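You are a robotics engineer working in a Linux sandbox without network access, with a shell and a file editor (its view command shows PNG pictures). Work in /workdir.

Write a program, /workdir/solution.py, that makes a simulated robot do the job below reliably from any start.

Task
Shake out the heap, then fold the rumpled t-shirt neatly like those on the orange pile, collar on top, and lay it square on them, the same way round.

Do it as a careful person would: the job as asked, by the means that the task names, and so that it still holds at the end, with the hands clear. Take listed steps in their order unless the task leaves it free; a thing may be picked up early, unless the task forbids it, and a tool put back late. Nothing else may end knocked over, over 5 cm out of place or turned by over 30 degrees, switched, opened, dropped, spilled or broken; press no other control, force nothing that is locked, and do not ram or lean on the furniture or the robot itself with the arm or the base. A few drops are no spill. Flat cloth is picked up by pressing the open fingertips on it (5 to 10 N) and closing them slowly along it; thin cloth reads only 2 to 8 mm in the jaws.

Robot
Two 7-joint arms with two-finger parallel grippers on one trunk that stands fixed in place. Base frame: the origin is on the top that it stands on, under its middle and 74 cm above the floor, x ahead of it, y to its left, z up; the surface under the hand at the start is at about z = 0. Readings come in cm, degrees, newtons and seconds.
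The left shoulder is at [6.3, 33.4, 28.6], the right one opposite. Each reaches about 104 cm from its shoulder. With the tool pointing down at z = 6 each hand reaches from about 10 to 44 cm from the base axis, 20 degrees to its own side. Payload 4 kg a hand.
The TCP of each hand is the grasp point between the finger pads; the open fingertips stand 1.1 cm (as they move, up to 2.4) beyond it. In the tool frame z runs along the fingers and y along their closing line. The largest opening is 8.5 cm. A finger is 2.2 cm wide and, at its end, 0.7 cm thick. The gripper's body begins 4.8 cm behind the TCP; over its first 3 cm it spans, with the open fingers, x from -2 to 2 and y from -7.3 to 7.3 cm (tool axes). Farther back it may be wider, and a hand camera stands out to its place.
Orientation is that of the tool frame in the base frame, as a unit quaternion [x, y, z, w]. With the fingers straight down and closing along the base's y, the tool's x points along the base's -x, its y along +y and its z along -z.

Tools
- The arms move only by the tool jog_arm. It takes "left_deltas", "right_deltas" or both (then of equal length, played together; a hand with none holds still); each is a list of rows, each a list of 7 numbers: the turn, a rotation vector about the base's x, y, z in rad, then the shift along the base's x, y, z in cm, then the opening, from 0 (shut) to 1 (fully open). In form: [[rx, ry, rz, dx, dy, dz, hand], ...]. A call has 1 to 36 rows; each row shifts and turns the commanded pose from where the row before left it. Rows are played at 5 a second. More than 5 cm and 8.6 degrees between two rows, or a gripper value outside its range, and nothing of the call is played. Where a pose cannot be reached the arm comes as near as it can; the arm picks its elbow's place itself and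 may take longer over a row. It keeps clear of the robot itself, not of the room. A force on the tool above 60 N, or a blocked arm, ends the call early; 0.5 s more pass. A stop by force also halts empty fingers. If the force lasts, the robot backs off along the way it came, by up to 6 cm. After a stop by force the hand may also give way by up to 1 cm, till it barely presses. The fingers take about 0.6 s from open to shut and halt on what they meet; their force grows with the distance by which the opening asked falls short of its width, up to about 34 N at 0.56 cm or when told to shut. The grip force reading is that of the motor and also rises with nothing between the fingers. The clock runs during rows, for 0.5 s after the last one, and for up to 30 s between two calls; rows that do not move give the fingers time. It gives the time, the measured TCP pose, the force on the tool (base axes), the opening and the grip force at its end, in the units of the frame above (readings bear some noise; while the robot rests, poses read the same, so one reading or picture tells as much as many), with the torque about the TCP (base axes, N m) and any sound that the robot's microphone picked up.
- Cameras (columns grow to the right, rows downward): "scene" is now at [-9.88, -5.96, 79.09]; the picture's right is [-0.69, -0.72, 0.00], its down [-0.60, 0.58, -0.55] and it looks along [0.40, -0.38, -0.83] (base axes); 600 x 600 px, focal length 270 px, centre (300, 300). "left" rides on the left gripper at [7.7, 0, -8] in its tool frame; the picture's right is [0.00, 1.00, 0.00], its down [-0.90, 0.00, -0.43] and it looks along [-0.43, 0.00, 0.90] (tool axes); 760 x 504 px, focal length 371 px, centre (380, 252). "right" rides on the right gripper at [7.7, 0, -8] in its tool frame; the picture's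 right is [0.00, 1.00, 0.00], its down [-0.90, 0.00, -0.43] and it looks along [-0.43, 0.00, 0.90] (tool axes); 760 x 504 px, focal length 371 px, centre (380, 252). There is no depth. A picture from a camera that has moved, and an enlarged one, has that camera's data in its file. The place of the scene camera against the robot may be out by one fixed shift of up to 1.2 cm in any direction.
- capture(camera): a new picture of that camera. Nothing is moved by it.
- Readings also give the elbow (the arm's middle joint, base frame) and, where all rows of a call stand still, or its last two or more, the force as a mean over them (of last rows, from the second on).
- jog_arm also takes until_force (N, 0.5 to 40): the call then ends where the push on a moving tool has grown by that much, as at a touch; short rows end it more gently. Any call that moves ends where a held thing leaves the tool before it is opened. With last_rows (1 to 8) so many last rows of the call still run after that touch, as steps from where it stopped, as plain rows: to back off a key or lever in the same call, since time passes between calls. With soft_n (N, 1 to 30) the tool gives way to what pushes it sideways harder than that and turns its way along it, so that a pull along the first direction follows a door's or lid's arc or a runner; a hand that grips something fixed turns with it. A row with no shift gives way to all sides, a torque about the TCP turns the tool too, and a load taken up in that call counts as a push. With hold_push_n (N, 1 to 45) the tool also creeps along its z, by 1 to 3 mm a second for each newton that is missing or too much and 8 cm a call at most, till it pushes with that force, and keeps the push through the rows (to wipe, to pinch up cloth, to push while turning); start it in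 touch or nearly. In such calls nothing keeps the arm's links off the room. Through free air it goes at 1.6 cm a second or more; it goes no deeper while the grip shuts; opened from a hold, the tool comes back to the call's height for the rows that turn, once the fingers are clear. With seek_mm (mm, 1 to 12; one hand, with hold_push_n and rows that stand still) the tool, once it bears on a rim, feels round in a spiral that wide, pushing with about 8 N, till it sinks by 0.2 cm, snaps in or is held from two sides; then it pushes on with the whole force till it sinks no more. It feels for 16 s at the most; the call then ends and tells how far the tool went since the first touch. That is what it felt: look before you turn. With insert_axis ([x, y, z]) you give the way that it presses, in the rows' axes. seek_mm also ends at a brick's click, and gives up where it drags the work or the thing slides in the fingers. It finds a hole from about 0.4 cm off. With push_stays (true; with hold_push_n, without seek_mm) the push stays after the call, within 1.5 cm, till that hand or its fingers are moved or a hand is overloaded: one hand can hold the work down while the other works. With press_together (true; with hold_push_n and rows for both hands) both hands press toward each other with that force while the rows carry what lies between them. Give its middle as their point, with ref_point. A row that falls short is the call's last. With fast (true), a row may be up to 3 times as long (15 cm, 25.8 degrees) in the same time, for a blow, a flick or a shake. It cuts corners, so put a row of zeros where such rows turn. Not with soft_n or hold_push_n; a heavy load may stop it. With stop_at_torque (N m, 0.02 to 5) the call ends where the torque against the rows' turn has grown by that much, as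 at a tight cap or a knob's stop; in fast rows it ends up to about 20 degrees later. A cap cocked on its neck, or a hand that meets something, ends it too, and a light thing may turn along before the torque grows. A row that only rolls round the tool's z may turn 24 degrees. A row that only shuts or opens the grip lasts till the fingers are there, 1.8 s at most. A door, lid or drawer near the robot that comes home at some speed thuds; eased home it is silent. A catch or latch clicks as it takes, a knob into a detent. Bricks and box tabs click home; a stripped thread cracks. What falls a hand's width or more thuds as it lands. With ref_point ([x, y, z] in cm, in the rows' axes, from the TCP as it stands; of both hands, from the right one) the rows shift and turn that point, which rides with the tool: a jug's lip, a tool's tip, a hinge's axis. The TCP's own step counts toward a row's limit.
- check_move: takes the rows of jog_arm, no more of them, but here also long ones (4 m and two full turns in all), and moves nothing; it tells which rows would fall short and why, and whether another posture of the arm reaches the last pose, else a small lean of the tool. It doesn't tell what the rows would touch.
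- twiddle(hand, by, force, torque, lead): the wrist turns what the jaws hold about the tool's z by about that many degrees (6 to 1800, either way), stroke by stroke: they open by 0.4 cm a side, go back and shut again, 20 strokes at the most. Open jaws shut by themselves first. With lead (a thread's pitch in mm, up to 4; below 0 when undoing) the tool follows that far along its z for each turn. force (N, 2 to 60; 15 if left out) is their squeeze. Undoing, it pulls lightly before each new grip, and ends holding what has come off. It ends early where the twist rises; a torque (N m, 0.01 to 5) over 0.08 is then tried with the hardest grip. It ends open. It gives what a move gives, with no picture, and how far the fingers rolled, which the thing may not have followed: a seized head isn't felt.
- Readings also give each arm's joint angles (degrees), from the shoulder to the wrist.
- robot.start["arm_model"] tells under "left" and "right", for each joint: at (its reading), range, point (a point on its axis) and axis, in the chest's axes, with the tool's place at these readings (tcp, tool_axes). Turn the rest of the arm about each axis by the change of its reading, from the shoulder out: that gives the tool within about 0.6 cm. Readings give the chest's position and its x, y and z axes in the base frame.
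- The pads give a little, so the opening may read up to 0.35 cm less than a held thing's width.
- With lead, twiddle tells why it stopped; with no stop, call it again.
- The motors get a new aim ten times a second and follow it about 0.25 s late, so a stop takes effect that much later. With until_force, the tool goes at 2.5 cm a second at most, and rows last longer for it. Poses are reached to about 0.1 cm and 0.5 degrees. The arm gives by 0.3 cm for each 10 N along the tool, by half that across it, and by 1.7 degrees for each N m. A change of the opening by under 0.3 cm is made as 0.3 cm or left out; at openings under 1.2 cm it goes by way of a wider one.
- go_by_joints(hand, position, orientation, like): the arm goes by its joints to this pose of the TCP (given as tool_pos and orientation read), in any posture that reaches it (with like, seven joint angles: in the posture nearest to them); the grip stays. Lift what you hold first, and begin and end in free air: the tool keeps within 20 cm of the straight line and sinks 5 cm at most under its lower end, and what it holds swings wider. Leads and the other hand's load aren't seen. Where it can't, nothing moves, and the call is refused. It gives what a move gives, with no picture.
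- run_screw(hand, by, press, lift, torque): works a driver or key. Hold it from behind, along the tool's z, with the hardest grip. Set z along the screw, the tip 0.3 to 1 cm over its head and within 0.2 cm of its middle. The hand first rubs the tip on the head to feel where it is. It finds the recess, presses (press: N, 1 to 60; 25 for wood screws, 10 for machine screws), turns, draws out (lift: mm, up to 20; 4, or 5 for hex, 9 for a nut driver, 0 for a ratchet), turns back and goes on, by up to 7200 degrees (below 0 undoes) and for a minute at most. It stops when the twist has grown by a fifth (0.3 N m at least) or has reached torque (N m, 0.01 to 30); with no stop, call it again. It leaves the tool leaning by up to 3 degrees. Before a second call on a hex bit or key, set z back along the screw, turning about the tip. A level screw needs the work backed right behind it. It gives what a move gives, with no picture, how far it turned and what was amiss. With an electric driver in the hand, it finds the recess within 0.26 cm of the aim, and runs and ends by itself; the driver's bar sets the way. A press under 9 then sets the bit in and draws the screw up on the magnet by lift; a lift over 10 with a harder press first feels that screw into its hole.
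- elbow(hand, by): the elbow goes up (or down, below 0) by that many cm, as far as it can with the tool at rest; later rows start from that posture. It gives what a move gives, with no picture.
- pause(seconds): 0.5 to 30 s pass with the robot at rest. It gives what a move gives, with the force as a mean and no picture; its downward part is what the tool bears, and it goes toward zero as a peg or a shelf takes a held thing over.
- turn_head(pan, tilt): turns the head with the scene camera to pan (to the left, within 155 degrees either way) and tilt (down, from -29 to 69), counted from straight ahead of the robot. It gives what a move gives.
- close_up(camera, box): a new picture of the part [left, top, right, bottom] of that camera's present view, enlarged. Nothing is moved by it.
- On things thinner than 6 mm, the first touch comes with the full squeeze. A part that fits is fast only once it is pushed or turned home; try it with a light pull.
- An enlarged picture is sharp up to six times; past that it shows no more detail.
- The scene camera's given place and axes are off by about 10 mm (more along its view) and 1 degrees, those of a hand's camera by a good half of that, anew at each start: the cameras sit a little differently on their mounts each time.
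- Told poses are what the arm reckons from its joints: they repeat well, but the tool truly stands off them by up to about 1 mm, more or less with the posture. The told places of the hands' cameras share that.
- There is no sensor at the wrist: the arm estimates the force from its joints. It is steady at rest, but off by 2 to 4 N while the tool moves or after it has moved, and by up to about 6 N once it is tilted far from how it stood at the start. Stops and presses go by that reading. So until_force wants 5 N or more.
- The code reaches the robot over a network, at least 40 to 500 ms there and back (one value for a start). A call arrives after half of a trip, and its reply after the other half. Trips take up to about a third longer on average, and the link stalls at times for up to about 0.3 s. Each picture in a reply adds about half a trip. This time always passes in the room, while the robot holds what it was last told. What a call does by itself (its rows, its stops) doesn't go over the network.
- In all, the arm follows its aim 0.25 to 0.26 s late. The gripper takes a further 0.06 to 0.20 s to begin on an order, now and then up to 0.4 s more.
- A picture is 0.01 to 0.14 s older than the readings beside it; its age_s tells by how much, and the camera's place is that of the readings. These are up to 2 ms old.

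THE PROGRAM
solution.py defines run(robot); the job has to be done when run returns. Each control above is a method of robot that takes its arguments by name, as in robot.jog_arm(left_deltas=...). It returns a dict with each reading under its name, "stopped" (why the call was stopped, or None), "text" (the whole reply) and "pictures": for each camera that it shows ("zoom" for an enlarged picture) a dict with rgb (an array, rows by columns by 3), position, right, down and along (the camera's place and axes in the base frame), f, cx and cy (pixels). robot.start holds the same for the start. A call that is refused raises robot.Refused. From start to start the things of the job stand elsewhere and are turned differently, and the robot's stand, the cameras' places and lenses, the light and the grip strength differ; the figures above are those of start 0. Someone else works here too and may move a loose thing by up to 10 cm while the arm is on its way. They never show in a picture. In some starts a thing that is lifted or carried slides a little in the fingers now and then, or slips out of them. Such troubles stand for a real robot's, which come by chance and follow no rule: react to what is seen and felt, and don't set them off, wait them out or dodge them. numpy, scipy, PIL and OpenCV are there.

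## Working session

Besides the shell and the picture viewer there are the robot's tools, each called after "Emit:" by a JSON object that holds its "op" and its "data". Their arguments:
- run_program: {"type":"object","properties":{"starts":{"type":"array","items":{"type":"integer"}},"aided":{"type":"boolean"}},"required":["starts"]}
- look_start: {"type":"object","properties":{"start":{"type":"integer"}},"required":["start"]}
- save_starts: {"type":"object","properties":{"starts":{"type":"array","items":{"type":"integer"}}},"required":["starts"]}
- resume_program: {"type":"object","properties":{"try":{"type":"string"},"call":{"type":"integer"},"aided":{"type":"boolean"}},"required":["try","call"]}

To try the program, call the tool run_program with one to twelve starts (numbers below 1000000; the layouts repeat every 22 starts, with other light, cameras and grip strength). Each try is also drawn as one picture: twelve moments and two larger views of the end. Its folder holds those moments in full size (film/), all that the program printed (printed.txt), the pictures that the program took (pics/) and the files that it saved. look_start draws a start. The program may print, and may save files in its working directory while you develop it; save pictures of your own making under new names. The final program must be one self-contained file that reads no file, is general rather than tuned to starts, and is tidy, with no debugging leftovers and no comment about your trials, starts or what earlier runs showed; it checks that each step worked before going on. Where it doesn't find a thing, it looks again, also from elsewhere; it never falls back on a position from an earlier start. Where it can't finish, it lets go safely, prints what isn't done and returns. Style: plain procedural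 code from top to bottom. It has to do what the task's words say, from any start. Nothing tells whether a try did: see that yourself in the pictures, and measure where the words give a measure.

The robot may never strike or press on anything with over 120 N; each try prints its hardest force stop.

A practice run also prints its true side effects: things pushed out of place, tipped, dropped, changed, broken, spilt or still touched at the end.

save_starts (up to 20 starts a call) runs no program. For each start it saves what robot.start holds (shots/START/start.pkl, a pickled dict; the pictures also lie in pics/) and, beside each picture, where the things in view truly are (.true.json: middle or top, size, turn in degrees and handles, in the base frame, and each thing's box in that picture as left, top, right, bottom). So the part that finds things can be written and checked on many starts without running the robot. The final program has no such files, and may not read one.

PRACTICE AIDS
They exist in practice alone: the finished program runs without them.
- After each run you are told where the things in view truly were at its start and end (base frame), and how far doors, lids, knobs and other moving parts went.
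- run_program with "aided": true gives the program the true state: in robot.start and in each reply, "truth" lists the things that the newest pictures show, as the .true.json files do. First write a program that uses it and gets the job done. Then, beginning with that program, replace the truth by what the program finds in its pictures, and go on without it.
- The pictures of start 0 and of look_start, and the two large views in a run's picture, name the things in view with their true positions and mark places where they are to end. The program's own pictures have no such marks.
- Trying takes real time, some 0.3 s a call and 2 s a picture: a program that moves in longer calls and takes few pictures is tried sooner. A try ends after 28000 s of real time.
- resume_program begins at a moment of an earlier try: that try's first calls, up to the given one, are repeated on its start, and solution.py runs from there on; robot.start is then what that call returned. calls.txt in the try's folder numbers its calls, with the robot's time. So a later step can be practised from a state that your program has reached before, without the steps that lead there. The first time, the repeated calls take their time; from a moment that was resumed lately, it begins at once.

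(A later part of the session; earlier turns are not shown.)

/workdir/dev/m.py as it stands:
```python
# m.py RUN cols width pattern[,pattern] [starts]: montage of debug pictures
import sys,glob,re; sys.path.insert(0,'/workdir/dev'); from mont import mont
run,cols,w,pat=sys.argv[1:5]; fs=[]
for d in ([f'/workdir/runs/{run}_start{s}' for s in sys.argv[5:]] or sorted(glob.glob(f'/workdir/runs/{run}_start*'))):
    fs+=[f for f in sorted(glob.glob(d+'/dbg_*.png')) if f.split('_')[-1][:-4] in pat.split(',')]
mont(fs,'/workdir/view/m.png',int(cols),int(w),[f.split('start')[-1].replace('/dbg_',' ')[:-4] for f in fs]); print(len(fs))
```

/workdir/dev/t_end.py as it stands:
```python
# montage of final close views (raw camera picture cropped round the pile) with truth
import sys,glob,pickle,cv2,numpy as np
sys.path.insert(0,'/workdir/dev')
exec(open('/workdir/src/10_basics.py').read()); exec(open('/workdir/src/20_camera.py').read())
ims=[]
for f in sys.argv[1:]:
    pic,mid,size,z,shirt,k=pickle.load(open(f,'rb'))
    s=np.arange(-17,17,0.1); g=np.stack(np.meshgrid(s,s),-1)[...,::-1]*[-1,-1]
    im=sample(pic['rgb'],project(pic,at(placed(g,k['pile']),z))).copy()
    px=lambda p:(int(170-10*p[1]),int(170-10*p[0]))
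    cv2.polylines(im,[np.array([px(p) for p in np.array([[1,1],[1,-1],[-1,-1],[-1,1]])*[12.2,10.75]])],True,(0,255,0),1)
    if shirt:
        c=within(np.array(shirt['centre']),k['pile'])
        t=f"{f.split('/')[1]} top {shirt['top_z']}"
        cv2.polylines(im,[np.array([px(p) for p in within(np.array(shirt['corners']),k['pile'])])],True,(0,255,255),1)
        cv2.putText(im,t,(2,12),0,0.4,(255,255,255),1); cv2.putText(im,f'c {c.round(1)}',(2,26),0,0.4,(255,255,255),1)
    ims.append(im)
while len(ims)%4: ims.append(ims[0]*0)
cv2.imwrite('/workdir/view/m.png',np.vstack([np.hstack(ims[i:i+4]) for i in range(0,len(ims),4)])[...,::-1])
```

```bash
cd /workdir; cat dev/sum.py | head -20; for s in 4 11 0 8 14 1 3 17 19 10 12 21; do echo "== $s"; grep -h -e "^! \(done\|pat\|before\|after\|packet\|SUCCESS\|strip\)" runs/020_start$s/log.txt | cut -c1-150 | sed 's/  */ /g'; done
```

```text
import sys,re,glob
run=sys.argv[1]
def r1(l): return re.sub(r'(\.\d)\d+',r'\1',re.sub(' +',' ',l.replace('np.float64','').replace('(','').replace(')','').replace("'",'')))
for d in ([f'/workdir/runs/{run}_start{s}' for s in sys.argv[2:]] or sorted(glob.glob(f'/workdir/runs/{run}_start*'))):
    out=[]; n=0; last=''
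    for l in open(d+'/log.txt'):
        l=l.rstrip(); m=re.match(r'\[(\d+) (\w+)',l)
        if m:
            n=m.group(1)
            if 'left the tool' in l: out.append(f'{n}:SLIP')
            elif re.search(r'stopped|out of reach|blocked',l) and m.group(2)!='elbow': out.append(f'{n}:'+re.search(r'(stopped|out of reach|blocked).{0,30}',l).group(0))
            w=re.search(r'wall=\d+/(\d+)',l); wall=w.group(1) if w else wall
        elif l.startswith('PINCH'): out.append('P'+l[6:].replace(' ','').replace('0.','.'))
        elif l.startswith('  File'): out.append(l.split()[-1])
        elif l.startswith('  stretch'):
            if out[-1].startswith('st'): out.pop()
            out.append('st'+'/'.join(l.split()[1:]))
        elif l.startswith('sheet'): out.append(f'{n}:sheet '+l.split()[1])
        elif l.startswith('take side'): out.append('take '+r1(l.split()[-1]))
        elif l.startswith('first fold'): out.append(f'{n}:Z '+' '.join(l.split()[2:5]))
== 4
! strip [20.2 17.7] wide 20.8 len 46.2 shoulders [44.3 46.2]
! packet [26.1 20.9] 88 93 [-1.2 -0.1] 5.0
! done 74 [-0.4 -1. ] -6.0 beyond 2.5
== 11
! strip [19.7 19.7] wide 20.8 len 48.1 shoulders [48.1 45.8]
! packet [23.2 21.3] 93 88 [0.1 1.2] -3.0
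! done 72 [-0.6 -1. ] -5.0 beyond 1.9
== 0
! strip [15.4 22.3] wide 21.3 len 47.9 shoulders [46.7 45.2]
! packet [23.6 20.8] 89 87 [0.7 0.5] 1.0
! done 93 [-0.5 -0.5] -3.0 beyond 1.1
! SUCCESS
! before pat top 8.5 [[64.3, -23.0, 6.4], [49.5, -11.7, 5.9], [35.5, -24.3, 5.1], [50.5, -40.1, 7.1]]
! pat [8, 0] right tcp z 6.09 [-1.4, 2.7, 7.2]
! after pat top 8.3 [[64.2, -23.2, 6.5], [49.4, -11.8, 5.9], [35.4, -24.4, 5.0], [50.3, -40.2, 6.6]]
! pat [-8, 0] right tcp z 6.19 [-1.3, 1.3, 5.5]
! after pat top 8.2 [[64.2, -23.1, 6.4], [49.5, -11.8, 5.8], [35.4, -24.4, 5.1], [50.5, -40.1, 6.7]]
! done 96 [0. 0.2] -1.0 beyond 1.2
== 8
== 14
== 1
! strip [18.6 21.6] wide 21.1 len 45.8 shoulders [44.9 45.7]
! packet [24.7 22.1] 90 74 [ 2.3 -1.2] 1.0
! done 91 [-1.5 -0. ] -8.0 beyond 2.0
== 3
! strip [17. 21.9] wide 21.6 len 49.0 shoulders [47.7 46.4]
! packet [23.5 22.1] 92 81 [2. 0.6] -3.0
! done 67 [-0.4 -1. ] -7.0 beyond 1.1
== 17
! strip [20.3 20.5] wide 21.5 len 46.4 shoulders [45.4 45.1]
! strip [20.3 20.5] wide 21.4 len 45.9 shoulders [44.2 45.3]
! packet [23.1 21.2] 93 89 [0.5 0.3] 1.0
! done 90 [-0.2 -0.8] 0.0 beyond 1.9
! SUCCESS
! before pat top 8.2 [[28.4, 55.4, 5.6], [16.0, 39.2, 5.8], [32.1, 26.4, 7.7], [46.6, 42.9, 4.4]]
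! pat [8, 0] left tcp z 5.99 [-0.3, -0.3, 3.2]
! after pat top 8.0 [[28.5, 55.4, 5.6], [16.0, 39.1, 5.8], [32.2, 26.5, 7.5], [46.6, 42.9, 4.4]]
! pat [-8, 0] left tcp z 6.15 [-0.6, -0.7, 2.5]
! after pat top 8.0 [[28.4, 55.4, 5.5], [15.9, 39.2, 5.7], [32.2, 26.5, 7.5], [46.6, 42.9, 4.4]]
! done 96 [0.7 0. ] 2.0 beyond 1.8
== 19
! strip [15.9 22.3] wide 22.7 len 47.3 shoulders [46.1 43.9]
! packet [24. 23.5] 92 96 [0.3 1. ] -2.0
! done 98 [-0.5 -0.3] 1.0 beyond 1.6
! SUCCESS
! before pat top 7.9 [[21.7, 41.7, 5.3], [29.2, 22.4, 4.5], [50.2, 33.8, 5.4], [39.5, 50.8, 4.3]]
! pat [8, 0] left tcp z 5.93 [-0.2, 0.3, 4.9]
! after pat top 7.5 [[21.7, 41.6, 5.4], [29.4, 22.3, 4.3], [50.3, 33.7, 5.2], [39.5, 50.8, 4.3]]
! pat [-8, 0] left tcp z 6.04 [-1.6, 0.9, 6.0]
! after pat top 7.4 [[21.7, 41.6, 5.4], [29.3, 22.4, 4.3], [50.3, 33.7, 5.2], [39.5, 50.8, 4.3]]
! done 97 [-0.7 0.8] -1.0 beyond 1.7
== 10
! strip [20.1 20.5] wide 21.3 len 45.5 shoulders [43.6 44.7]
! strip [19.9 21. ] wide 21.7 len 45.3 shoulders [42.9 44.8]
! strip [19.8 21.3] wide 22.2 len 44.6 shoulders [42.3 44.6]
! strip [18.6 21.4] wide 21.6 len 48.6 shoulders [46.6 47.8]
! packet [24.5 21. ] 92 92 [ 0.5 -1. ] -1.0
! done 96 [-0.5 -0. ] 2.0 beyond 1.7
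! SUCCESS
! before pat top 7.4 [[17.9, 43.6, 5.8], [29.5, 25.4, 5.3], [46.6, 38.1, 5.0], [32.4, 56.0, 6.4]]
! pat [8, 0] left tcp z 6.06 [0.1, 0.4, 6.9]
! after pat top 7.2 [[17.9, 43.6, 5.8], [29.5, 25.3, 5.3], [46.6, 38.1, 5.0], [32.4, 56.0, 6.4]]
! pat [-8, 0] left tcp z 6.12 [1.7, 1.2, 6.0]
! after pat top 7.1 [[17.7, 43.7, 5.6], [29.5, 25.4, 5.3], [46.6, 38.2, 5.0], [32.3, 56.1, 6.2]]
! done 97 [-0.2 -1. ] 1.0 beyond 1.9
== 12
== 21
! strip [19.3 21.8] wide 22.2 len 47.4 shoulders [46.6 44.9]
! strip [19.3 21.7] wide 21.9 len 46.7 shoulders [46.7 44.4]
! packet [23. 22.5] 90 80 [1.5 0.8] 1.0
! done 86 [ 0.7 -0.8] -2.0 beyond 1.6
! SUCCESS
! before pat top 9.2 [[20.0, 42.1, 5.6], [29.8, 23.6, 4.3], [48.8, 33.2, 4.2], [38.1, 52.9, 5.6]]
! pat [8, 0] left tcp z 6.0 [-0.8, 0.7, 2.7]
! after pat top 9.2 [[20.0, 42.1, 5.7], [29.9, 23.6, 4.2], [48.7, 33.2, 3.8], [38.1, 52.9, 5.6]]
! pat [-8, 0] left tcp z 6.01 [-2.2, -0.6, 1.4]
! after pat top 9.2 [[20.0, 42.1, 5.6], [29.8, 23.6, 4.2], [48.7, 33.2, 3.8], [38.0, 53.0, 5.5]]
! done 96 [2.2 0.9] 4.0 beyond 1.7
! pat failed the shirt does not lie neatly and square on the pile
```

```bash
cd /workdir; python3 dev/t_end.py runs/020_start*/view_*endclose.pkl; ls runs/020_start*/view_*endclose.pkl | tr '\n' ' '
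```

```text
runs/020_start0/view_105_endclose.pkl runs/020_start0/view_119_endclose.pkl runs/020_start1/view_207_endclose.pkl runs/020_start10/view_274_endclose.pkl runs/020_start10/view_288_endclose.pkl runs/020_start11/view_230_endclose.pkl runs/020_start17/view_221_endclose.pkl runs/020_start17/view_236_endclose.pkl runs/020_start19/view_158_endclose.pkl runs/020_start19/view_172_endclose.pkl runs/020_start21/view_164_endclose.pkl runs/020_start21/view_178_endclose.pkl runs/020_start3/view_105_endclose.pkl runs/020_start4/view_194_endclose.pkl 
```

View /workdir/view/m.png

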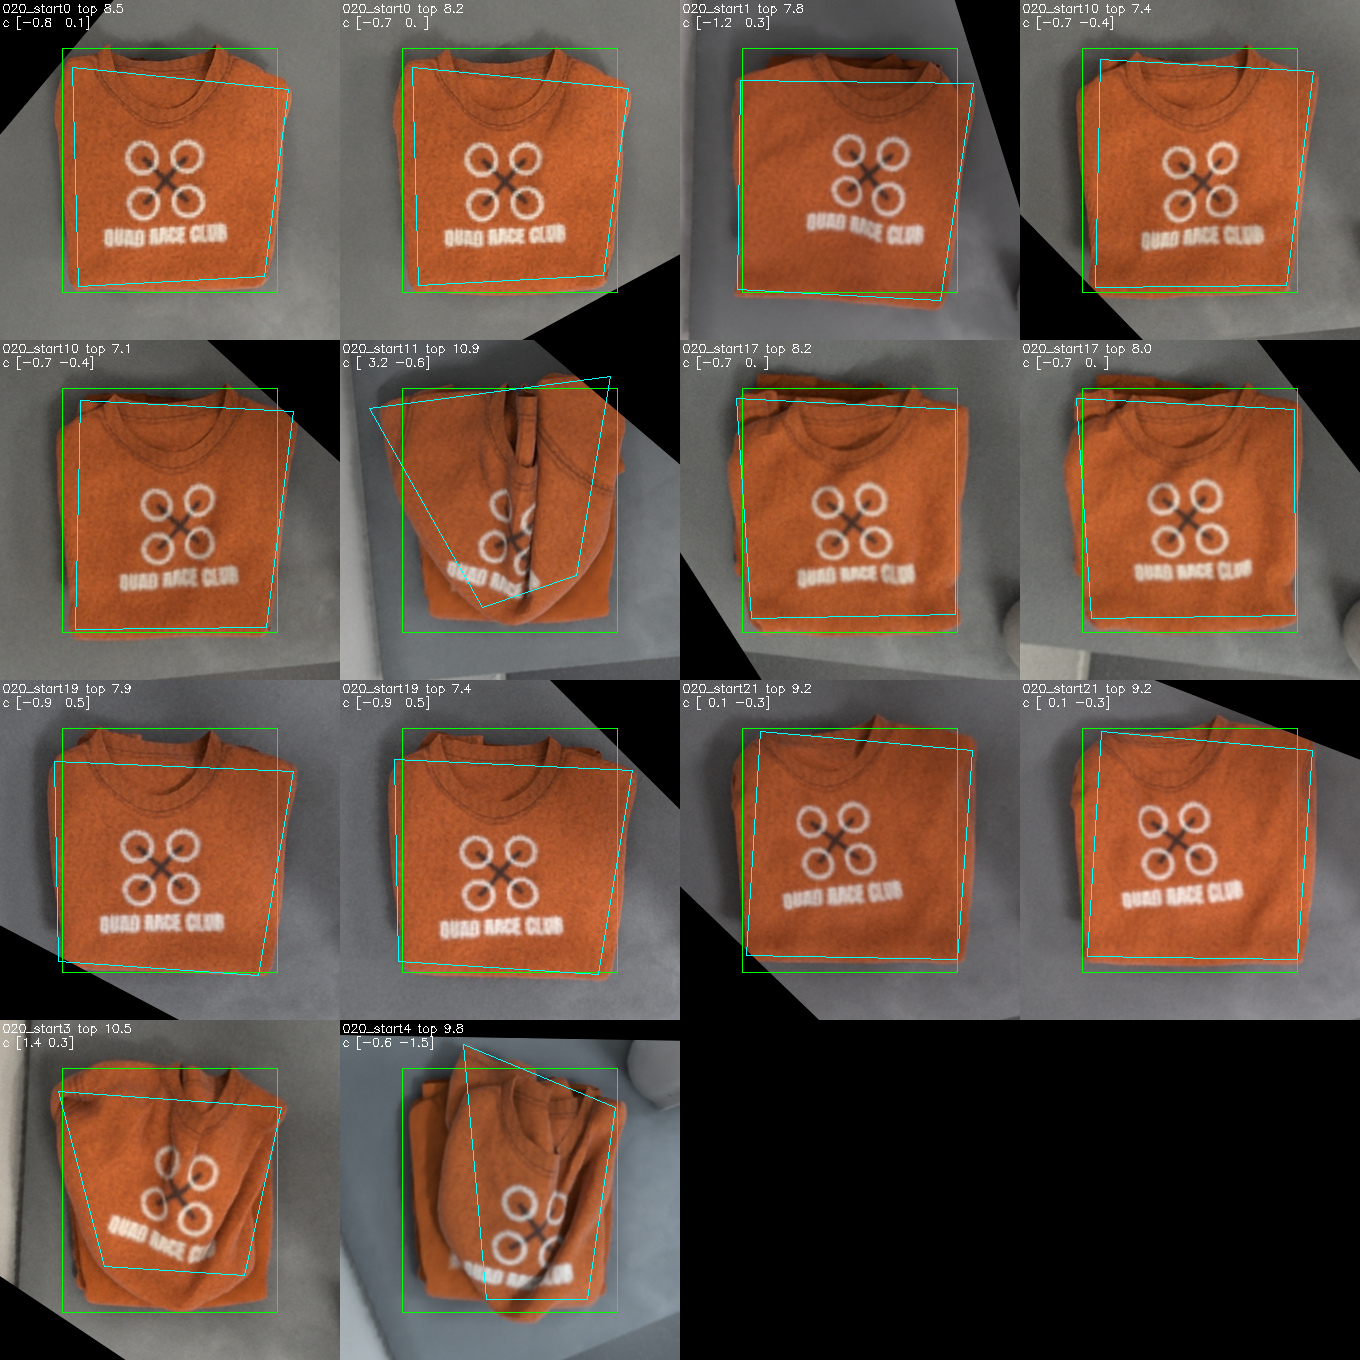

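```bash
cd /workdir; python3 dev/sum.py 020 8 14 12 3 1 | cut -c1-1700; cat dev/t_fr.py | head -30
```

```text
8 (6324s) 12:! pile at [ 54.8 -24.8 202.6] [23.1 20.8] 92 4.0 P[.2] P[.24] st56.8/5.1 51:sheet 1.69 51:! guess 0 take inf P[.24] P[.2] st40.9/8.0 73:sheet 2.18 73:! guess 0 take inf P[.64] P[.64] st51.8/5.3 101:sheet 2.04 101:! guess 1 take 45.8 P[.53,.29] st45.7/5.2 117:Z -1 left 281 129:! open True [-1.6 1.2] -2.0 [5.1 4.4] [ 7.3 41.3] 40.6 0.3 False 129:F the first fold is not n@fold_and_stack 131:sheet 3.01 131:! open True [-1.4 1.3] -1.0 [4.4 3.7] [ 7.4 41.1] 40.5 0.1 False take 15.9 P[.59,.33] st51.9/5.0 155:sheet 1.26 155:! guess 1 take 43.0 P[.33,.48] st45.8/5.6 170:Z 1 left 182 181:! open True [ 4.2 -0.4] 11.0 [-1. 1.8] [20.1 27.4] 41.5 0.0 False 183:sheet 2.63 183:! open True [ 4.3 -0.4] 11.0 [-0.7 1.4] [20.2 27.2] 41.1 0.0 False take inf P[.64] 189:out of reach, approached as far as the arm P[.55] st49.3/3.1 211:sheet 2.5 211:! guess 1 take 39.2 P[.53,.2] st38.1/4.5 223:Z -1 right 101 234:! open True [-1.6 1.8] -1.0 [11.3 3.2] [26.6 31.9] 43.4 0.0 False 236:sheet 2.2 236:! open True [-1.7 2.1] -2.0 [10.9 2.4] [26.6 31.7] 43.0 0.0 False take 31.4 P[.29,.2] st38.1/3.5 248:Z -1 right 170 259:sheet 1.65 259:! open True [-0.5 2.1] 2.0 [14.9 4.3] [26.2 30.5] 44.0 11.0 False take inf P[.29] P[.68] st51.6/4.6 288:sheet 1.74 288:! guess 1 take 23.7 P[.48,.33] st40.5/4.8 301:Z -1 right 95 312:! open True [-0.5 -0.7] -1.0 [16.3 7.6] [20. 31.3] 37.5 0.0 False 312:! out of wall time
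14 (6070s) 13:! pile at [ 54.9 -20.7 225. ] [22.1 20.2] 93 4.2 P[.64] P[.36] st38.5/5.9 45:! limit left 0.6 48:sheet 3.23 48:! guess 0 take inf P[.2] P[.33] st57.0/3.3 79:sheet 0.68 take 42.5 P[.6,.2] 84:stopped in row 19 (right hand): the a 84:F a hand was held up with@ take_side 94:sheet 3.21 take inf P[.64] P[.48] st46.5/4.2 126:sheet 3.3 126:! guess 1 take 33.5 P[.64,.33] st40.6/4.3 137:Z -1 right 108 146:! open True [-0.3 -0.8] 0.0 [14.7 6.8] [19. 30.3] 40.4 0.0 False 146:F the first fold is not n@fold_and_stack 148:sheet 1.66 148:! open True [-0.3 -0.8] 0.0 [14.6 6.7] [18.9 30.2] 40.3 0.0 False take inf P[.23] P[.29] st54.3/3.9 176:sheet 1.07 take 58.2 P[.36,.23] st45.4/5.8 191:Z 1 left 173 202:! open True [ 2.2 -0.5] 3.0 [15.7 6.1] [25.6 30.6] 44.2 0.0 False 204:sheet 1.59 204:! open True [ 2.2 -0.4] 3.0 [15.6 6. ] [25.7 30.3] 44.4 0.0 True take inf P[.64] P[.6] st46.3/5.1 230:sheet 1.72 230:! guess 0 take inf P[.29] P[.36] st54.5/2.5 260:sheet 0.74 take 21.6 P[.6,.44] st42.8/6.2 272:Z -1 right 184 279:! out of wall time
12 (6067s) 12:! pile at [ 37.6 37. 313.7] [23.7 20.6] 92 4.0 P[.62] P[.43] st49.3/2.8 51:sheet 1.8 51:! guess 0 take inf P[.23] P[.35] st43.8/5.5 76:sheet 3.25 76:! guess 1 take 8.6 P[.47,.55] st54.4/3.2 102:sheet 2.0 102:! guess 0 take inf P[.23] P[.31] st56.9/5.2 131:sheet 1.31 131:! guess 0 take inf P[.39] P[.27] st57.1/1.7 162:sheet 1.02 take 58.1 P[.59,.23] st37.9/3.8 172:Z -1 right 406 175:out of reach, approached as far as the arm 185:! open True [1.5 3. ] 1.0 [13.1 -1. ] [26.8 29.7] 41.9 0.0 False 185:F the first fold is not n@fold_and_stack 187:sheet 2.37 187:! open True [1.6 3. ] 2.0 [13.2 -0.9] [26.8 29.5] 42.0 0.0 False take 13.4 P[.59,.39] st40.3/4.5 198:Z -1 left 195 207:sheet 0.83 take 23.8 P[.47,.51] st38.1/2.5 214:stopped in row 1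 (right hand): the fo 214:F the shirt slipped from @hang_by_side 215:out of reach, approached as far as the arm P[.27] P[.27] st54.5/3.7 251:! out of wall time
3 (6222s) 12:! pile at [ 34.8 40.7 318.8] [23.5 21.1] 92 4.0 P[.4] P[.51] st54.4/5.9 53:sheet 1.11 take 18.7 P[.29,.4] st43.1/3.3 65:Z -1 left 124 74:! open True [-1.3 -1.8] -2.0 [16.9 2.8] [27.6 36.1] 47.8 0.0 True 74:! fold 12 P[.32,.32] 82:! strip [17. 21.9] wide 21.6 len 49.0 shoulders [47.7 46.4] 82:! fold 34 P[.36,.36] 90:! pile 99 [0. 0.] -1.0 92:! packet [23.5 22.1] 92 81 [2. 0.6] -3.0 92:! move 2 P[.76] 105:! done 67 [-0.4 -1. ] -7.0 beyond 1.1 105:F the shirt does not lie @fold_and_stack P[.4] P[.21] P[.36] st57.1/3.2 146:sheet 0.95 take 33.4 P[.51,.4] st37.8/5.6 156:Z 1 right 128 165:! open True [1.6 3.7] 2.0 [11.3 5.3] [23.9 29.5] 40.0 0.0 False 165:F the first fold is not n@fold_and_stack 167:sheet 2.26 167:! open True [1.5 3.4] 2.0 [11.5 5.7] [23.9 29.7] 40.2 0.0 False take inf P[.4] P[.4] st54.5/3.7 195:sheet 1.36 195:! guess 1 take 45.7 P[.51,.21] st43.2/3.9 208:Z -1 right 197 212:! limit left 0.0 215:out of reach, approached as far as the arm 223:! open True [-1.5 1.1] -3.0 [18.2 5.8] [21.4 29.1] 42.0 0.0 False 225:sheet 2.43 225:! open True [-1.5 1.2] -4.0 [18.2 5.7] [21.3 29. ] 42.0 0.0 False take inf P[.36] P[.55] st51.8/3.8 253:sheet 1.07 take 62.9 P[.25,.51] st40.7/3.1 264:Z -1 left 117 273:! open True [-0.1 1.9] 3.0 [17.1 3.8] [23.9 38.8] 37.2 0.0 False 273:! out of wall time
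1 (6405s) 12:! pile at [ 33.1 38.9 316.3] [22.6 20.8] 93 4.2 P[.28] P[.36] st51.9/3.8 50:sheet 1.28 50:! guess 0 take inf P[.24] P[.56] st57.0/4.1 81:sheet 1.01 81:! guess 0 take inf P[.52] P[.64] st38.7/4.2 97:SLIP 97:F the shirt slipped from @ spread P[.56] P[.6] st51.8/5.1 134:sheet 1.75 134:! guess 1 take 23.8 P[.43,.36] st43.3/3.3 146:Z -1 right 324 155:sheet 1.1 take 11.2 P[.43,.2] st43.2/5.0 168:Z 1 right 174 177:! open True [ 0.3 -1. ] 2.0 [15.4 2.9] [28.2 33.3] 44.5 0.0 True 177:! fold 17 P[.32,.43] 184:! strip [18.6 21.6] wide 21.1 len 45.8 shoulders [44.9 45.7] 184:! fold 31 186:! limit left 0.5 P[.32,.32] 192:! pile 100 [0. 0.] 0.0 195:! packet [24.7 22.1] 90 74 [ 2.3 -1.2] 1.0 195:! move 22 P[.8,.76] 207:! done 91 [-1.5 -0. ] -8.0 beyond 2.0 207:F the shirt does not lie @fold_and_stack P[.43] P[.52] P[.56] st52.0/4.3 246:sheet 1.11 take 24.0 P[.71,.48] st40.4/4.4 257:Z 1 right 162 267:! open True [ 1.9 -1. ] 5.0 [7.8 1.8] [24.2 30. ] 43.1 0.0 False 267:F the first fold is not n@fold_and_stack 267:! out of wall time
# t_fr.py RUN cols k name[,name] [starts]: views in their logged frames
exec(open('/workdir/dev/t_z.py').read().split('\nif __name__')[0])
run,cols,k,names=sys.argv[1:5]; ims=[];labs=[]
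BOX=dict(z=((-32,-8),(32,54)),drawn=((-32,-8),(32,54)),strip=((-18,-8),(18,54)),packet=((-18,18),(18,54)))
for d in ([f'/workdir/runs/{run}_start{s}' for s in sys.argv[5:]] or sorted(glob.glob(f'/workdir/runs/{run}_start*'))):
    n=0; seen=set()
    for l in open(d+'/log.txt'):
        m=re.match(r'\[(\d+) ',l); n=int(m[1]) if m else n
        m=re.match(r'FRAME (\w+) \[(.*)\]',l)
        if m and m[1] in names.split(',') and (m[1],m[2]) not in seen:
            seen.add((m[1],m[2])); frame=np.array(m[2].split(),float); f=f'{d}/view_{n:03d}_{m[1]}.pkl'
            if not glob.glob(f): continue
            im,px,shirt=shirt_frame_view(f,frame,*BOX.get(m[1],BOX['packet']),int(k))
            for x in(-10.6,10.6): cv2.polylines(im,[px([[x,0],[x,46.5]])],True,(255,255,0),1)
            if m[1] in('z','drawn'): cv2.polylines(im,[px(OUTLINE)],True,(0,255,0),1)
            if shirt:
                for i,c in enumerate(within(np.array(shirt['own_corners']+[shirt['neck']]),frame)): cv2.circle(im,tuple(px(c).tolist()),3,(0,0,255),-1); cv2.putText(im,'0123N'[i],tuple(px(c).tolist()),0,0.6,(0,255,255),2)
            cv2.putText(im,f"{d.split('start')[-1]} {n} {m[1]}",(3,18),0,0.6,(255,255,0),2); ims.append(im[...,::-1])
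H=max(i.shape[0] for i in ims); W=max(i.shape[1] for i in ims); cols=int(cols)
out=np.zeros((-(-len(ims)//cols)*H,cols*W,3),np.uint8)
for j,i in enumerate(ims): out[j//cols*H:j//cols*H+i.shape[0],j%cols*W:j%cols*W+i.shape[1]]=i
cv2.imwrite('/workdir/view/m.png',out); print(out.shape)
```

```bash
cd /workdir; python3 dev/t_fr.py 020 8 3.6 z 8 14 12 3 1 17 10 21
```

```text
Traceback (most recent call last):
  File "/workdir/dev/t_fr.py", line 13, in <module>
    im,px,shirt=shirt_frame_view(f,frame,*BOX.get(m[1],BOX['packet']),int(k))
                                                                      ~~~^^^
ValueError: invalid literal for int() with base 10: '3.6'
```

View /workdir/view/m.png

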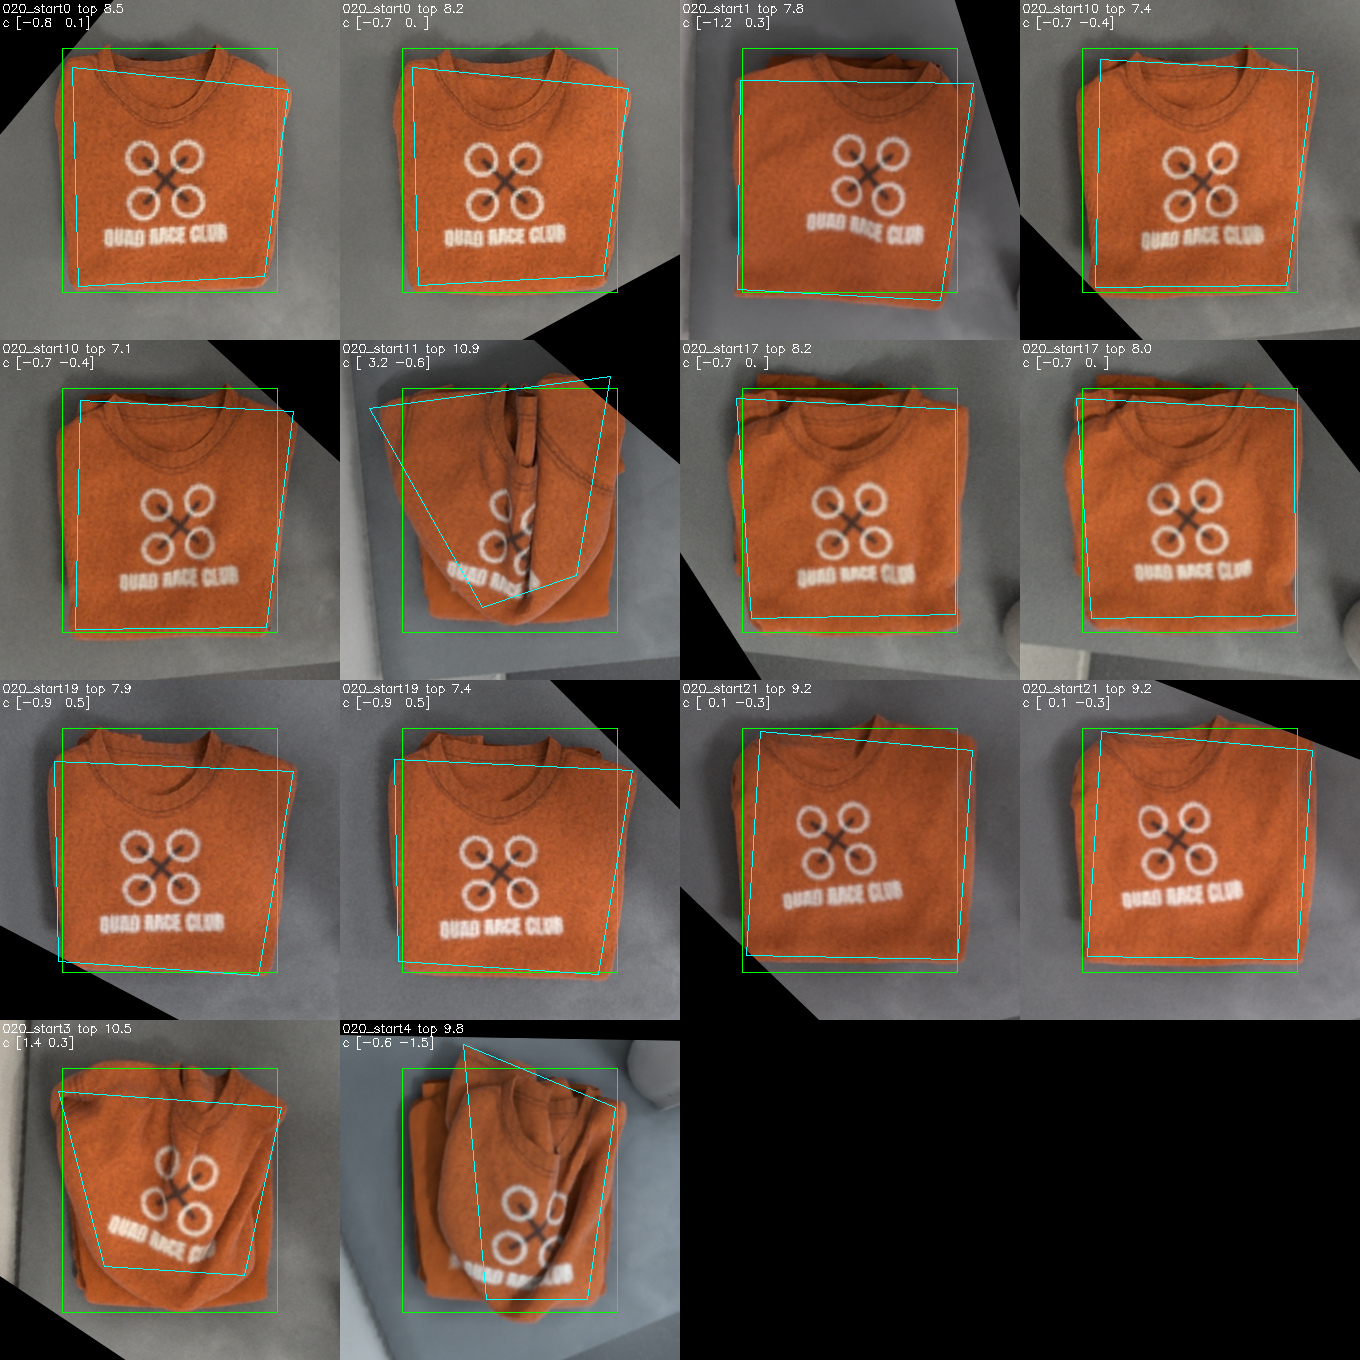

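```bash
cd /workdir; python3 dev/t_fr.py 020 8 4 z 8 14 12 3 1 17 10 21 0 19 4 11
```

```text
(744, 2048, 3)
```

View /workdir/view/m.png

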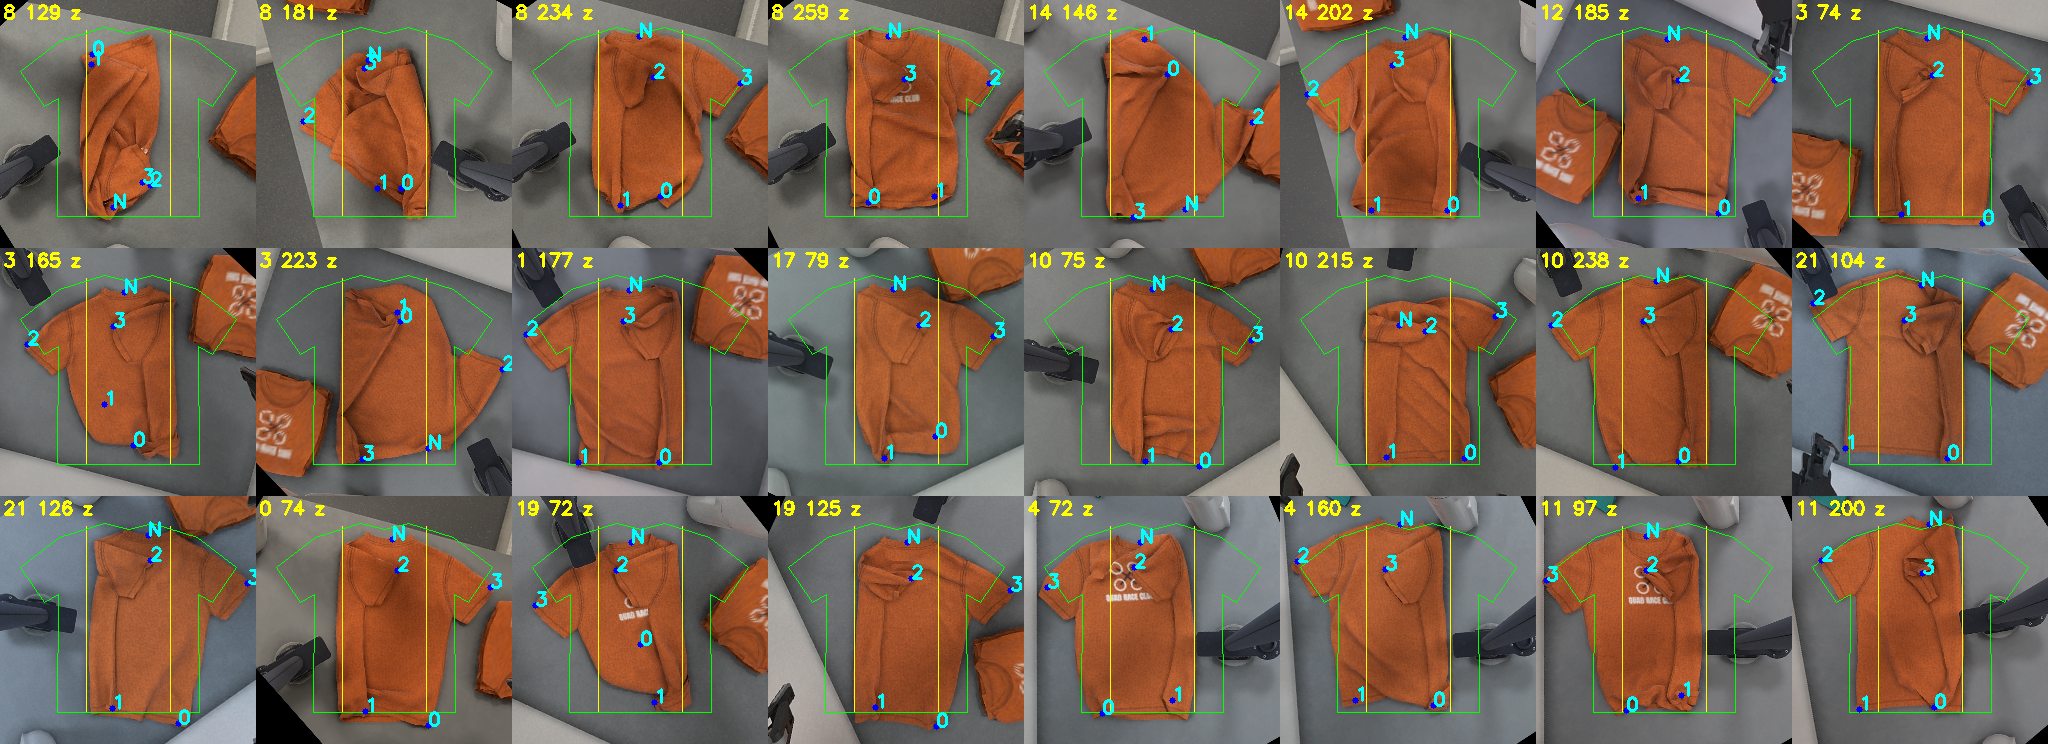

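```bash
cd /workdir; python3 dev/sum.py 020 17 10 21 0 19 4 11 | sed 's/[0-9]*:! open True [^F]*False/NOTNEAT/g; s/[0-9]*:! open True [^T]*True/NEAT/g; s/[0-9]*:! \(pat\|after\|before\|pile\|strip\|packet\)[^!P]*//g' | cut -c1-900; python3 dev/m.py 020 8 250 sheet 8 14 12 1
```

```text
17 (4876s) P[.0] 30:F the fingers did not shu@ take_far_corner P[.4] P[.4] st49.4/2.6 59:sheet 1.04 59:! guess 1 take 14.7 P[.36,.4] st40.3/7.0 70:Z -1 right 280 NOTNEAT 79:F the first fold is not n@fold_and_stack 81:sheet 2.3 NOTNEAT take inf P[.36] P[.4] st57.0/3.1 110:sheet 0.92 take 14.5 P[.26,.36] st40.5/4.3 121:Z -1 right 283 NOTNEAT 132:sheet 2.59 NOTNEAT take inf P[.26] P[.36] st57.2/4.2 163:sheet 0.84 take 14.7 P[.43,.26] st40.7/3.2 175:Z -1 right 282 NEAT 184:! fold 7 P[.36,.36] ! fold 59 194:! limit left 0.0 P[.07,.4] 197:F the fingers did not shu@fold_in_half ! fold 30 P[.53,.33] ! packet [23.1 21.2] 93 89 [0.5 0.3] 1.0 208:! move 26 P[.73,.73] 221:! done 90 [-0.2 -0.8] 0.0 beyond 1.9 221:! SUCCESS ! pat [8, 0] left tcp z 5.9 [-0.3, -0.3, 3.2] ! pat [-8, 0] left tcp z 6.1 [-0.6, -0.7, 2.5] ! done 96 [0.7 0. ] 2.0 beyond 1.8
10 (6309s) P[.29] P[.4] st53.3/2.6 55:sheet 0.87 take 13.1 P[.44,.29] st40.3/4.6 66:Z -1 right 238 NEAT 75:! fold 5 P[.29,.29] ! fold 87 P[.0,.21] 89:F the fingers did not shu@fold_in_half ! fold 112 P[.0,.25] ! fold 123 P[.0,.25] 103:F the fingers did not shu@ fold_in_half 105:sheet 2.39 take inf P[.21] P[.32] st49.3/2.8 131:sheet 2.09 131:! guess 0 take inf P[.29] P[.4] st52.0/1.4 160:sheet 0.55 take inf P[.25] P[.32] st54.4/4.0 192:sheet 0.74 take 10.6 P[.51,.4] st40.5/4.9 203:Z -1 left 182 NOTNEAT 215:F the first fold is not n@fold_and_stack 217:sheet 2.23 NOTNEAT take 54.3 P[.29,.25] st40.6/3.7 229:Z 1 right 134 NEAT 238:! fold 10 P[.21,.29] ! fold 41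 P[.21,.29] ! packet [24.5 21. ] 92 92 [ 0.5 -1. ] -1.0 256:! move 14 P[.8,.65] 263:out of reach, approached as far as the arm 264:! limit right 0.3 265:out of reach, approached as far as the arm 267:! limit right 0.2 268:out of reach, 
21 (4211s) P[.61] P[.44] st54.3/2.9 53:sheet 1.91 53:! guess 0 take inf P[.29] P[.32] st57.0/3.3 82:sheet 0.79 take 14.1 P[.21,.32] st43.0/4.0 95:Z 1 left 181 96:! limit right 0.0 97:! limit right 0.0 101:! limit right 0.3 NOTNEAT 104:F the first fold is not n@fold_and_stack 106:sheet 1.75 NOTNEAT take 35.0 P[.36,.51] st40.5/3.2 117:Z -1 right 259 NEAT 126:! fold 11 P[.25,.32] ! fold 44 P[.51,.65] 138:SLIP 138:F a hand was held up with@fold_in_half ! fold 41 P[.25,.32] ! packet [23. 22.5] 90 80 [1.5 0.8] 1.0 152:! move 19 P[.65,.8] 164:! done 86 [ 0.7 -0.8] -2.0 beyond 1.6 164:! SUCCESS ! pat [8, 0] left tcp z 6.0 [-0.8, 0.7, 2.7] ! pat [-8, 0] left tcp z 6.0 [-2.2, -0.6, 1.4] ! done 96 [2.2 0.9] 4.0 beyond 1.7 
0 (6313s) P[.52] P[.32] st51.8/5.0 52:sheet 0.82 52:! guess 1 take 18.5 P[.36,.32] st40.5/5.0 65:Z -1 right 135 NEAT 74:! fold 10 P[.32,.32] ! fold 46 P[.32,.4] 86:! limit left 0.0 ! packet [23.6 20.8] 89 87 [0.7 0.5] 1.0 92:! move 27 P[.72,.72] 105:! done 93 [-0.5 -0.5] -3.0 beyond 1.1 105:! SUCCESS ! pat [8, 0] right tcp z 6.0 [-1.4, 2.7, 7.2] ! pat [-8, 0] right tcp z 6.1 [-1.3, 1.3, 5.5] ! done 96 [0. 0.2] -1.0 beyond 1.2 P[.32] P[.24] P[.32] st54.3/3.9 161:sheet 3.28 161:! guess 0 take inf P[.36] P[.2] st54.3/7.5 190:sheet 1.04 190:! guess 0 take inf P[.2] P[.24] st54.4/5.6 218:sheet 1.28 218:! guess 0 take inf P[.36] P[.4] st49.3/4.9 245:sheet 2.15 245:! guess 0 take inf P[.24] P[.36] st54.3/4.7 273:! out of wall time
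19 (6304s) P[.4] P[.36] st54.4/3.1 52:sheet 0.85 take 10.9 P[.36,.29] st40.6/2.6 63:Z 1 right 463 72:sheet 2.18 NOTNEAT take inf P[.32] P[.5] st54.2/5.1 103:sheet 1.04 take 27.2 P[.47,.47] st40.6/3.9 115:Z -1 left 260 121:out of reach, approached as far as the arm NEAT 125:! fold 15 P[.47,.32] ! fold 54 P[.58,.29] ! packet [24. 23.5] 92 96 [0.3 1. ] -2.0 145:! move 13 P[.72,.76] 158:! done 98 [-0.5 -0.3] 1.0 beyond 1.6 158:! SUCCESS ! pat [8, 0] left tcp z 5.9 [-0.2, 0.3, 4.9] ! pat [-8, 0] left tcp z 6.0 [-1.6, 0.9, 6.0] ! done 97 [-0.7 0.8] -1.0 beyond 1.7 P[.22] 184:sheet 3.13 take inf P[.47] P[.72] st44.2/4.9 208:sheet 3.32 208:! guess 0 take inf P[.4] P[.32] st54.2/4.1 236:sheet 1.69 236:! guess 0 take inf P[.58] P[.36] st51.5/5.6 261:! out of wall time
4 (6160s) P[.65] P[.31] st49.2/4.1 51:sheet 2.25 51:! guess 1 take 42.8 P[.31,.24] st43.2/3.3 63:Z 1 left 402 72:sheet 1.32 NOTNEAT take inf 77:out of reach, approached as far as the arm P[.2] 81:out of reach, approached as far as the arm P[.31] st54.5/3.9 105:sheet 0.7 take inf P[.24] P[.37] st51.9/3.8 131:out of reach, approached as far as the arm 133:out of reach, approached as far as the arm 138:sheet 0.94 take 25.3 P[.24,.24] st43.0/6.8 151:Z 1 left 247 NEAT 160:! fold 70 163:! limit right 0.3 P[.37,.27] ! fold 42 P[.14,.27] ! packet [26.1 20.9] 88 93 [-1.2 -0.1] 5.0 179:! move 14 P[.65] 194:! done 74 [-0.4 -1. ] -6.0 beyond 2.5 194:F the shirt does not lie @fold_and_stack P[.71] 202:! limit left 0.1 P[.31] P[.44] st49.1/4.6 230:! out of wall time
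11 (6495s) ! pile 83 [-1. -0.1] -7.0 29:out of reach, approached as far as the arm 30:out of reach, approached as far as the arm 30:! limit right 0.0 P[.0] 33:F the fingers did not shu@ take_far_corner 40:out of reach, approached as far as the arm 40:! limit right 0.0 P[.0] 48:out of reach, approached as far as the arm 48:! limit right 0.0 P[.4] P[.44] st46.7/4.9 72:! limit left 0.3 76:sheet 1.1 take 21.0 P[.56,.4] st40.6/3.2 87:Z 1 left 401 97:sheet 1.62 NOTNEAT take inf P[.24] 104:out of reach, approached as far as the arm P[.56] st51.9/3.6 125:sheet 0.93 take inf P[.48] P[.48] st51.8/3.0 152:sheet 1.18 152:! guess 0 take inf P[.44] P[.4] st51.8/2.9 179:sheet 1.04 take 15.1 P[.32,.36] st40.7/3.5 191:Z 1 left 252 NEAT 200:! fold 8 P[.36,.2] ! fold 54 P[.16,.36] ! packet [23.2 21.3] 93 88 [0.1 1.2] -3.0 216:! move 19 P[.8] 230:! done 72 [-0.6 -1. ] -5.0 beyond 1.9 230:F the shirt does no
31
```

View /workdir/view/m.png

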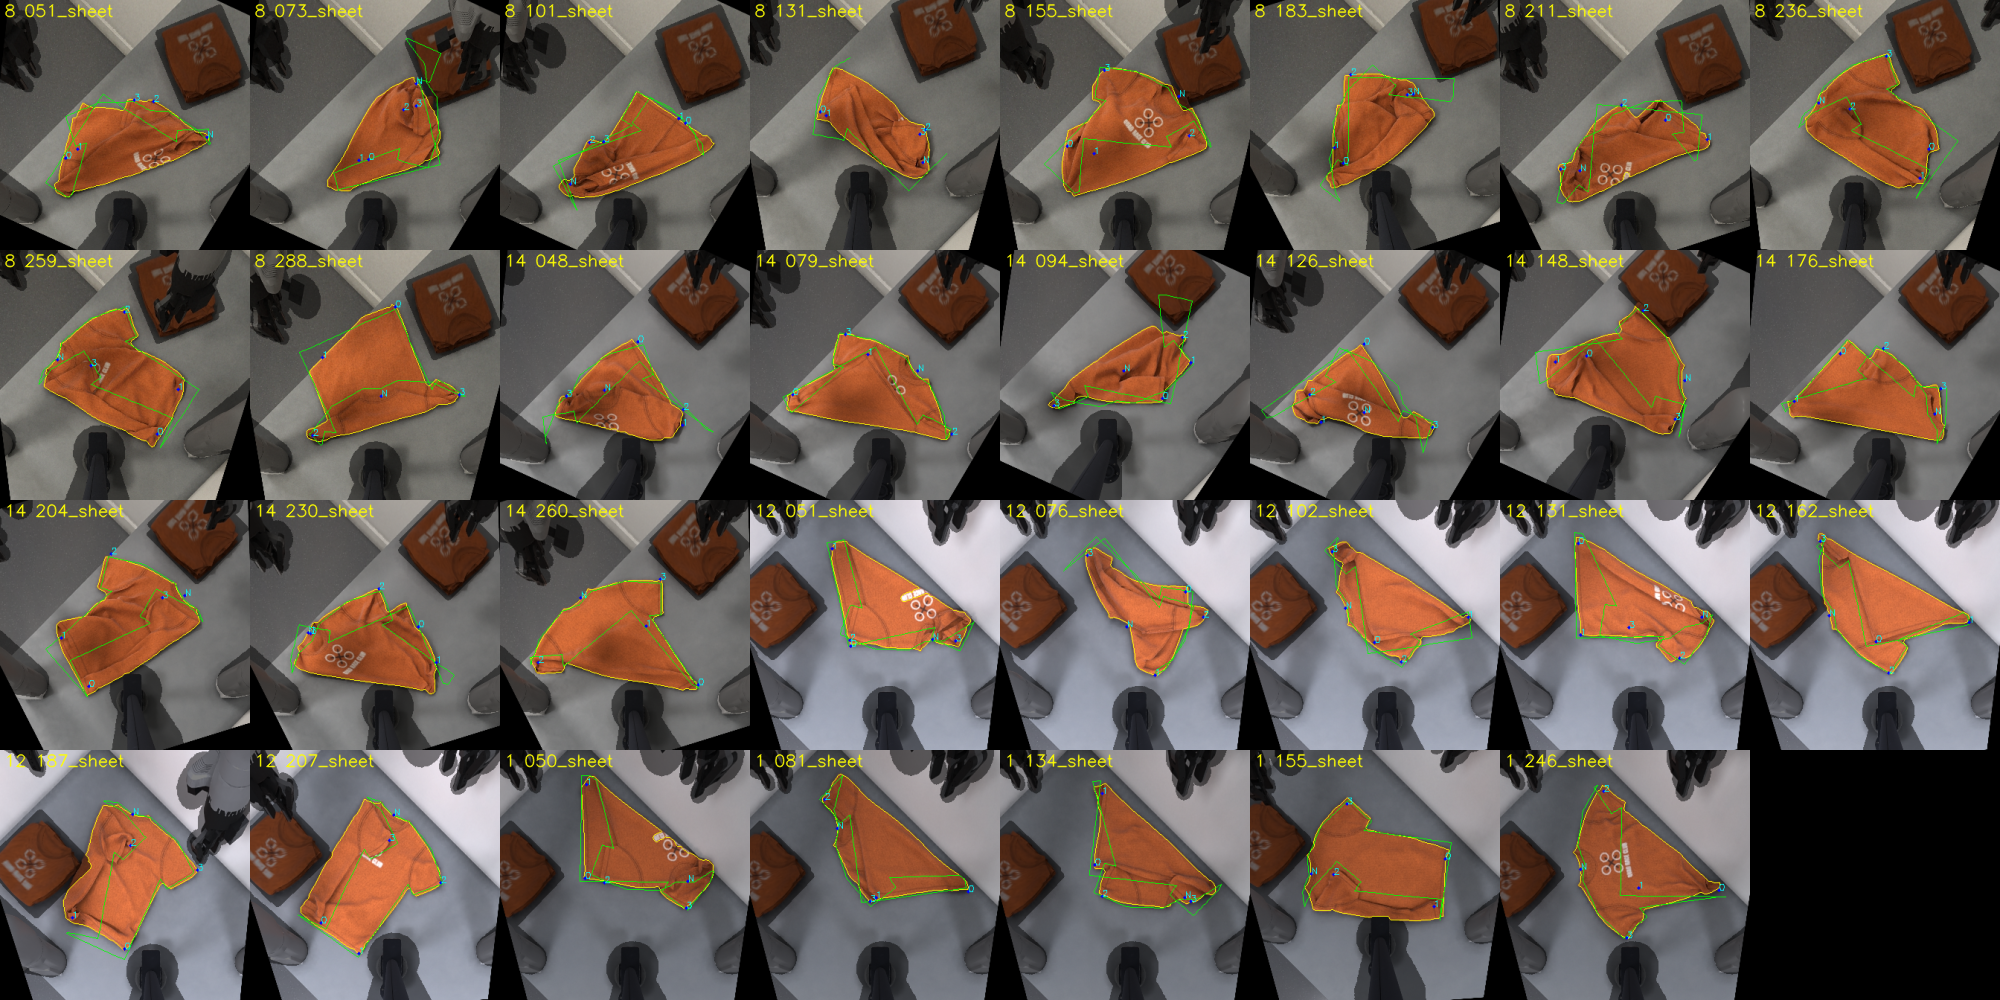

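```bash
cd /workdir; for s in 4 11 0 8 14 1 3 17 19 10 12 21; do awk -v s=$s '/^\[[0-9]/{n=substr($1,2)} /^sheet/{m=$2; f=$3" "$4" "$5} /^! open/{o="Z"} /^take side/{if ($NF=="inf") {$1="";$2=""; printf "%s/%s %s %s%s | ", s,n,m,o,$0}; o=""}' runs/020_start$s/log.txt; echo; done | sed 's/  */ /g; s/ inf//g'; python3 dev/m.py 020 8 250 sheet 0 10 4 11 19 17
```

```text
4/72 1.32 Z [4, 212] | 4/105 0.7 [240, 274] | 
11/97 1.62 Z [11, 260] | 11/125 0.93 [109, 176] | 11/152 1.18 [] | 
0/161 3.28 Z [] | 0/190 1.04 [] | 0/218 1.28 [] | 0/245 2.15 [] | 
8/51 1.69 [] | 8/73 2.18 [] | 8/183 2.63 Z [138, 178] | 8/259 1.65 Z [] | 
14/48 3.23 [] | 14/94 3.21 [] | 14/148 1.66 Z [] | 14/204 1.59 Z [] | 14/230 1.72 [] | 
1/50 1.28 [] | 1/81 1.01 [] | 
3/167 2.26 Z [] | 3/225 2.43 Z [] | 
17/81 2.3 Z [] | 17/132 2.59 Z [] | 
19/72 2.18 Z [] | 19/184 3.13 Z [] | 19/208 3.32 [] | 19/236 1.69 [] | 
10/105 2.39 Z [] | 10/131 2.09 [] | 10/160 0.55 [172, 195] | 
12/51 1.8 [] | 12/102 2.0 [] | 12/131 1.31 [] | 
21/53 1.91 [] | 
31
```

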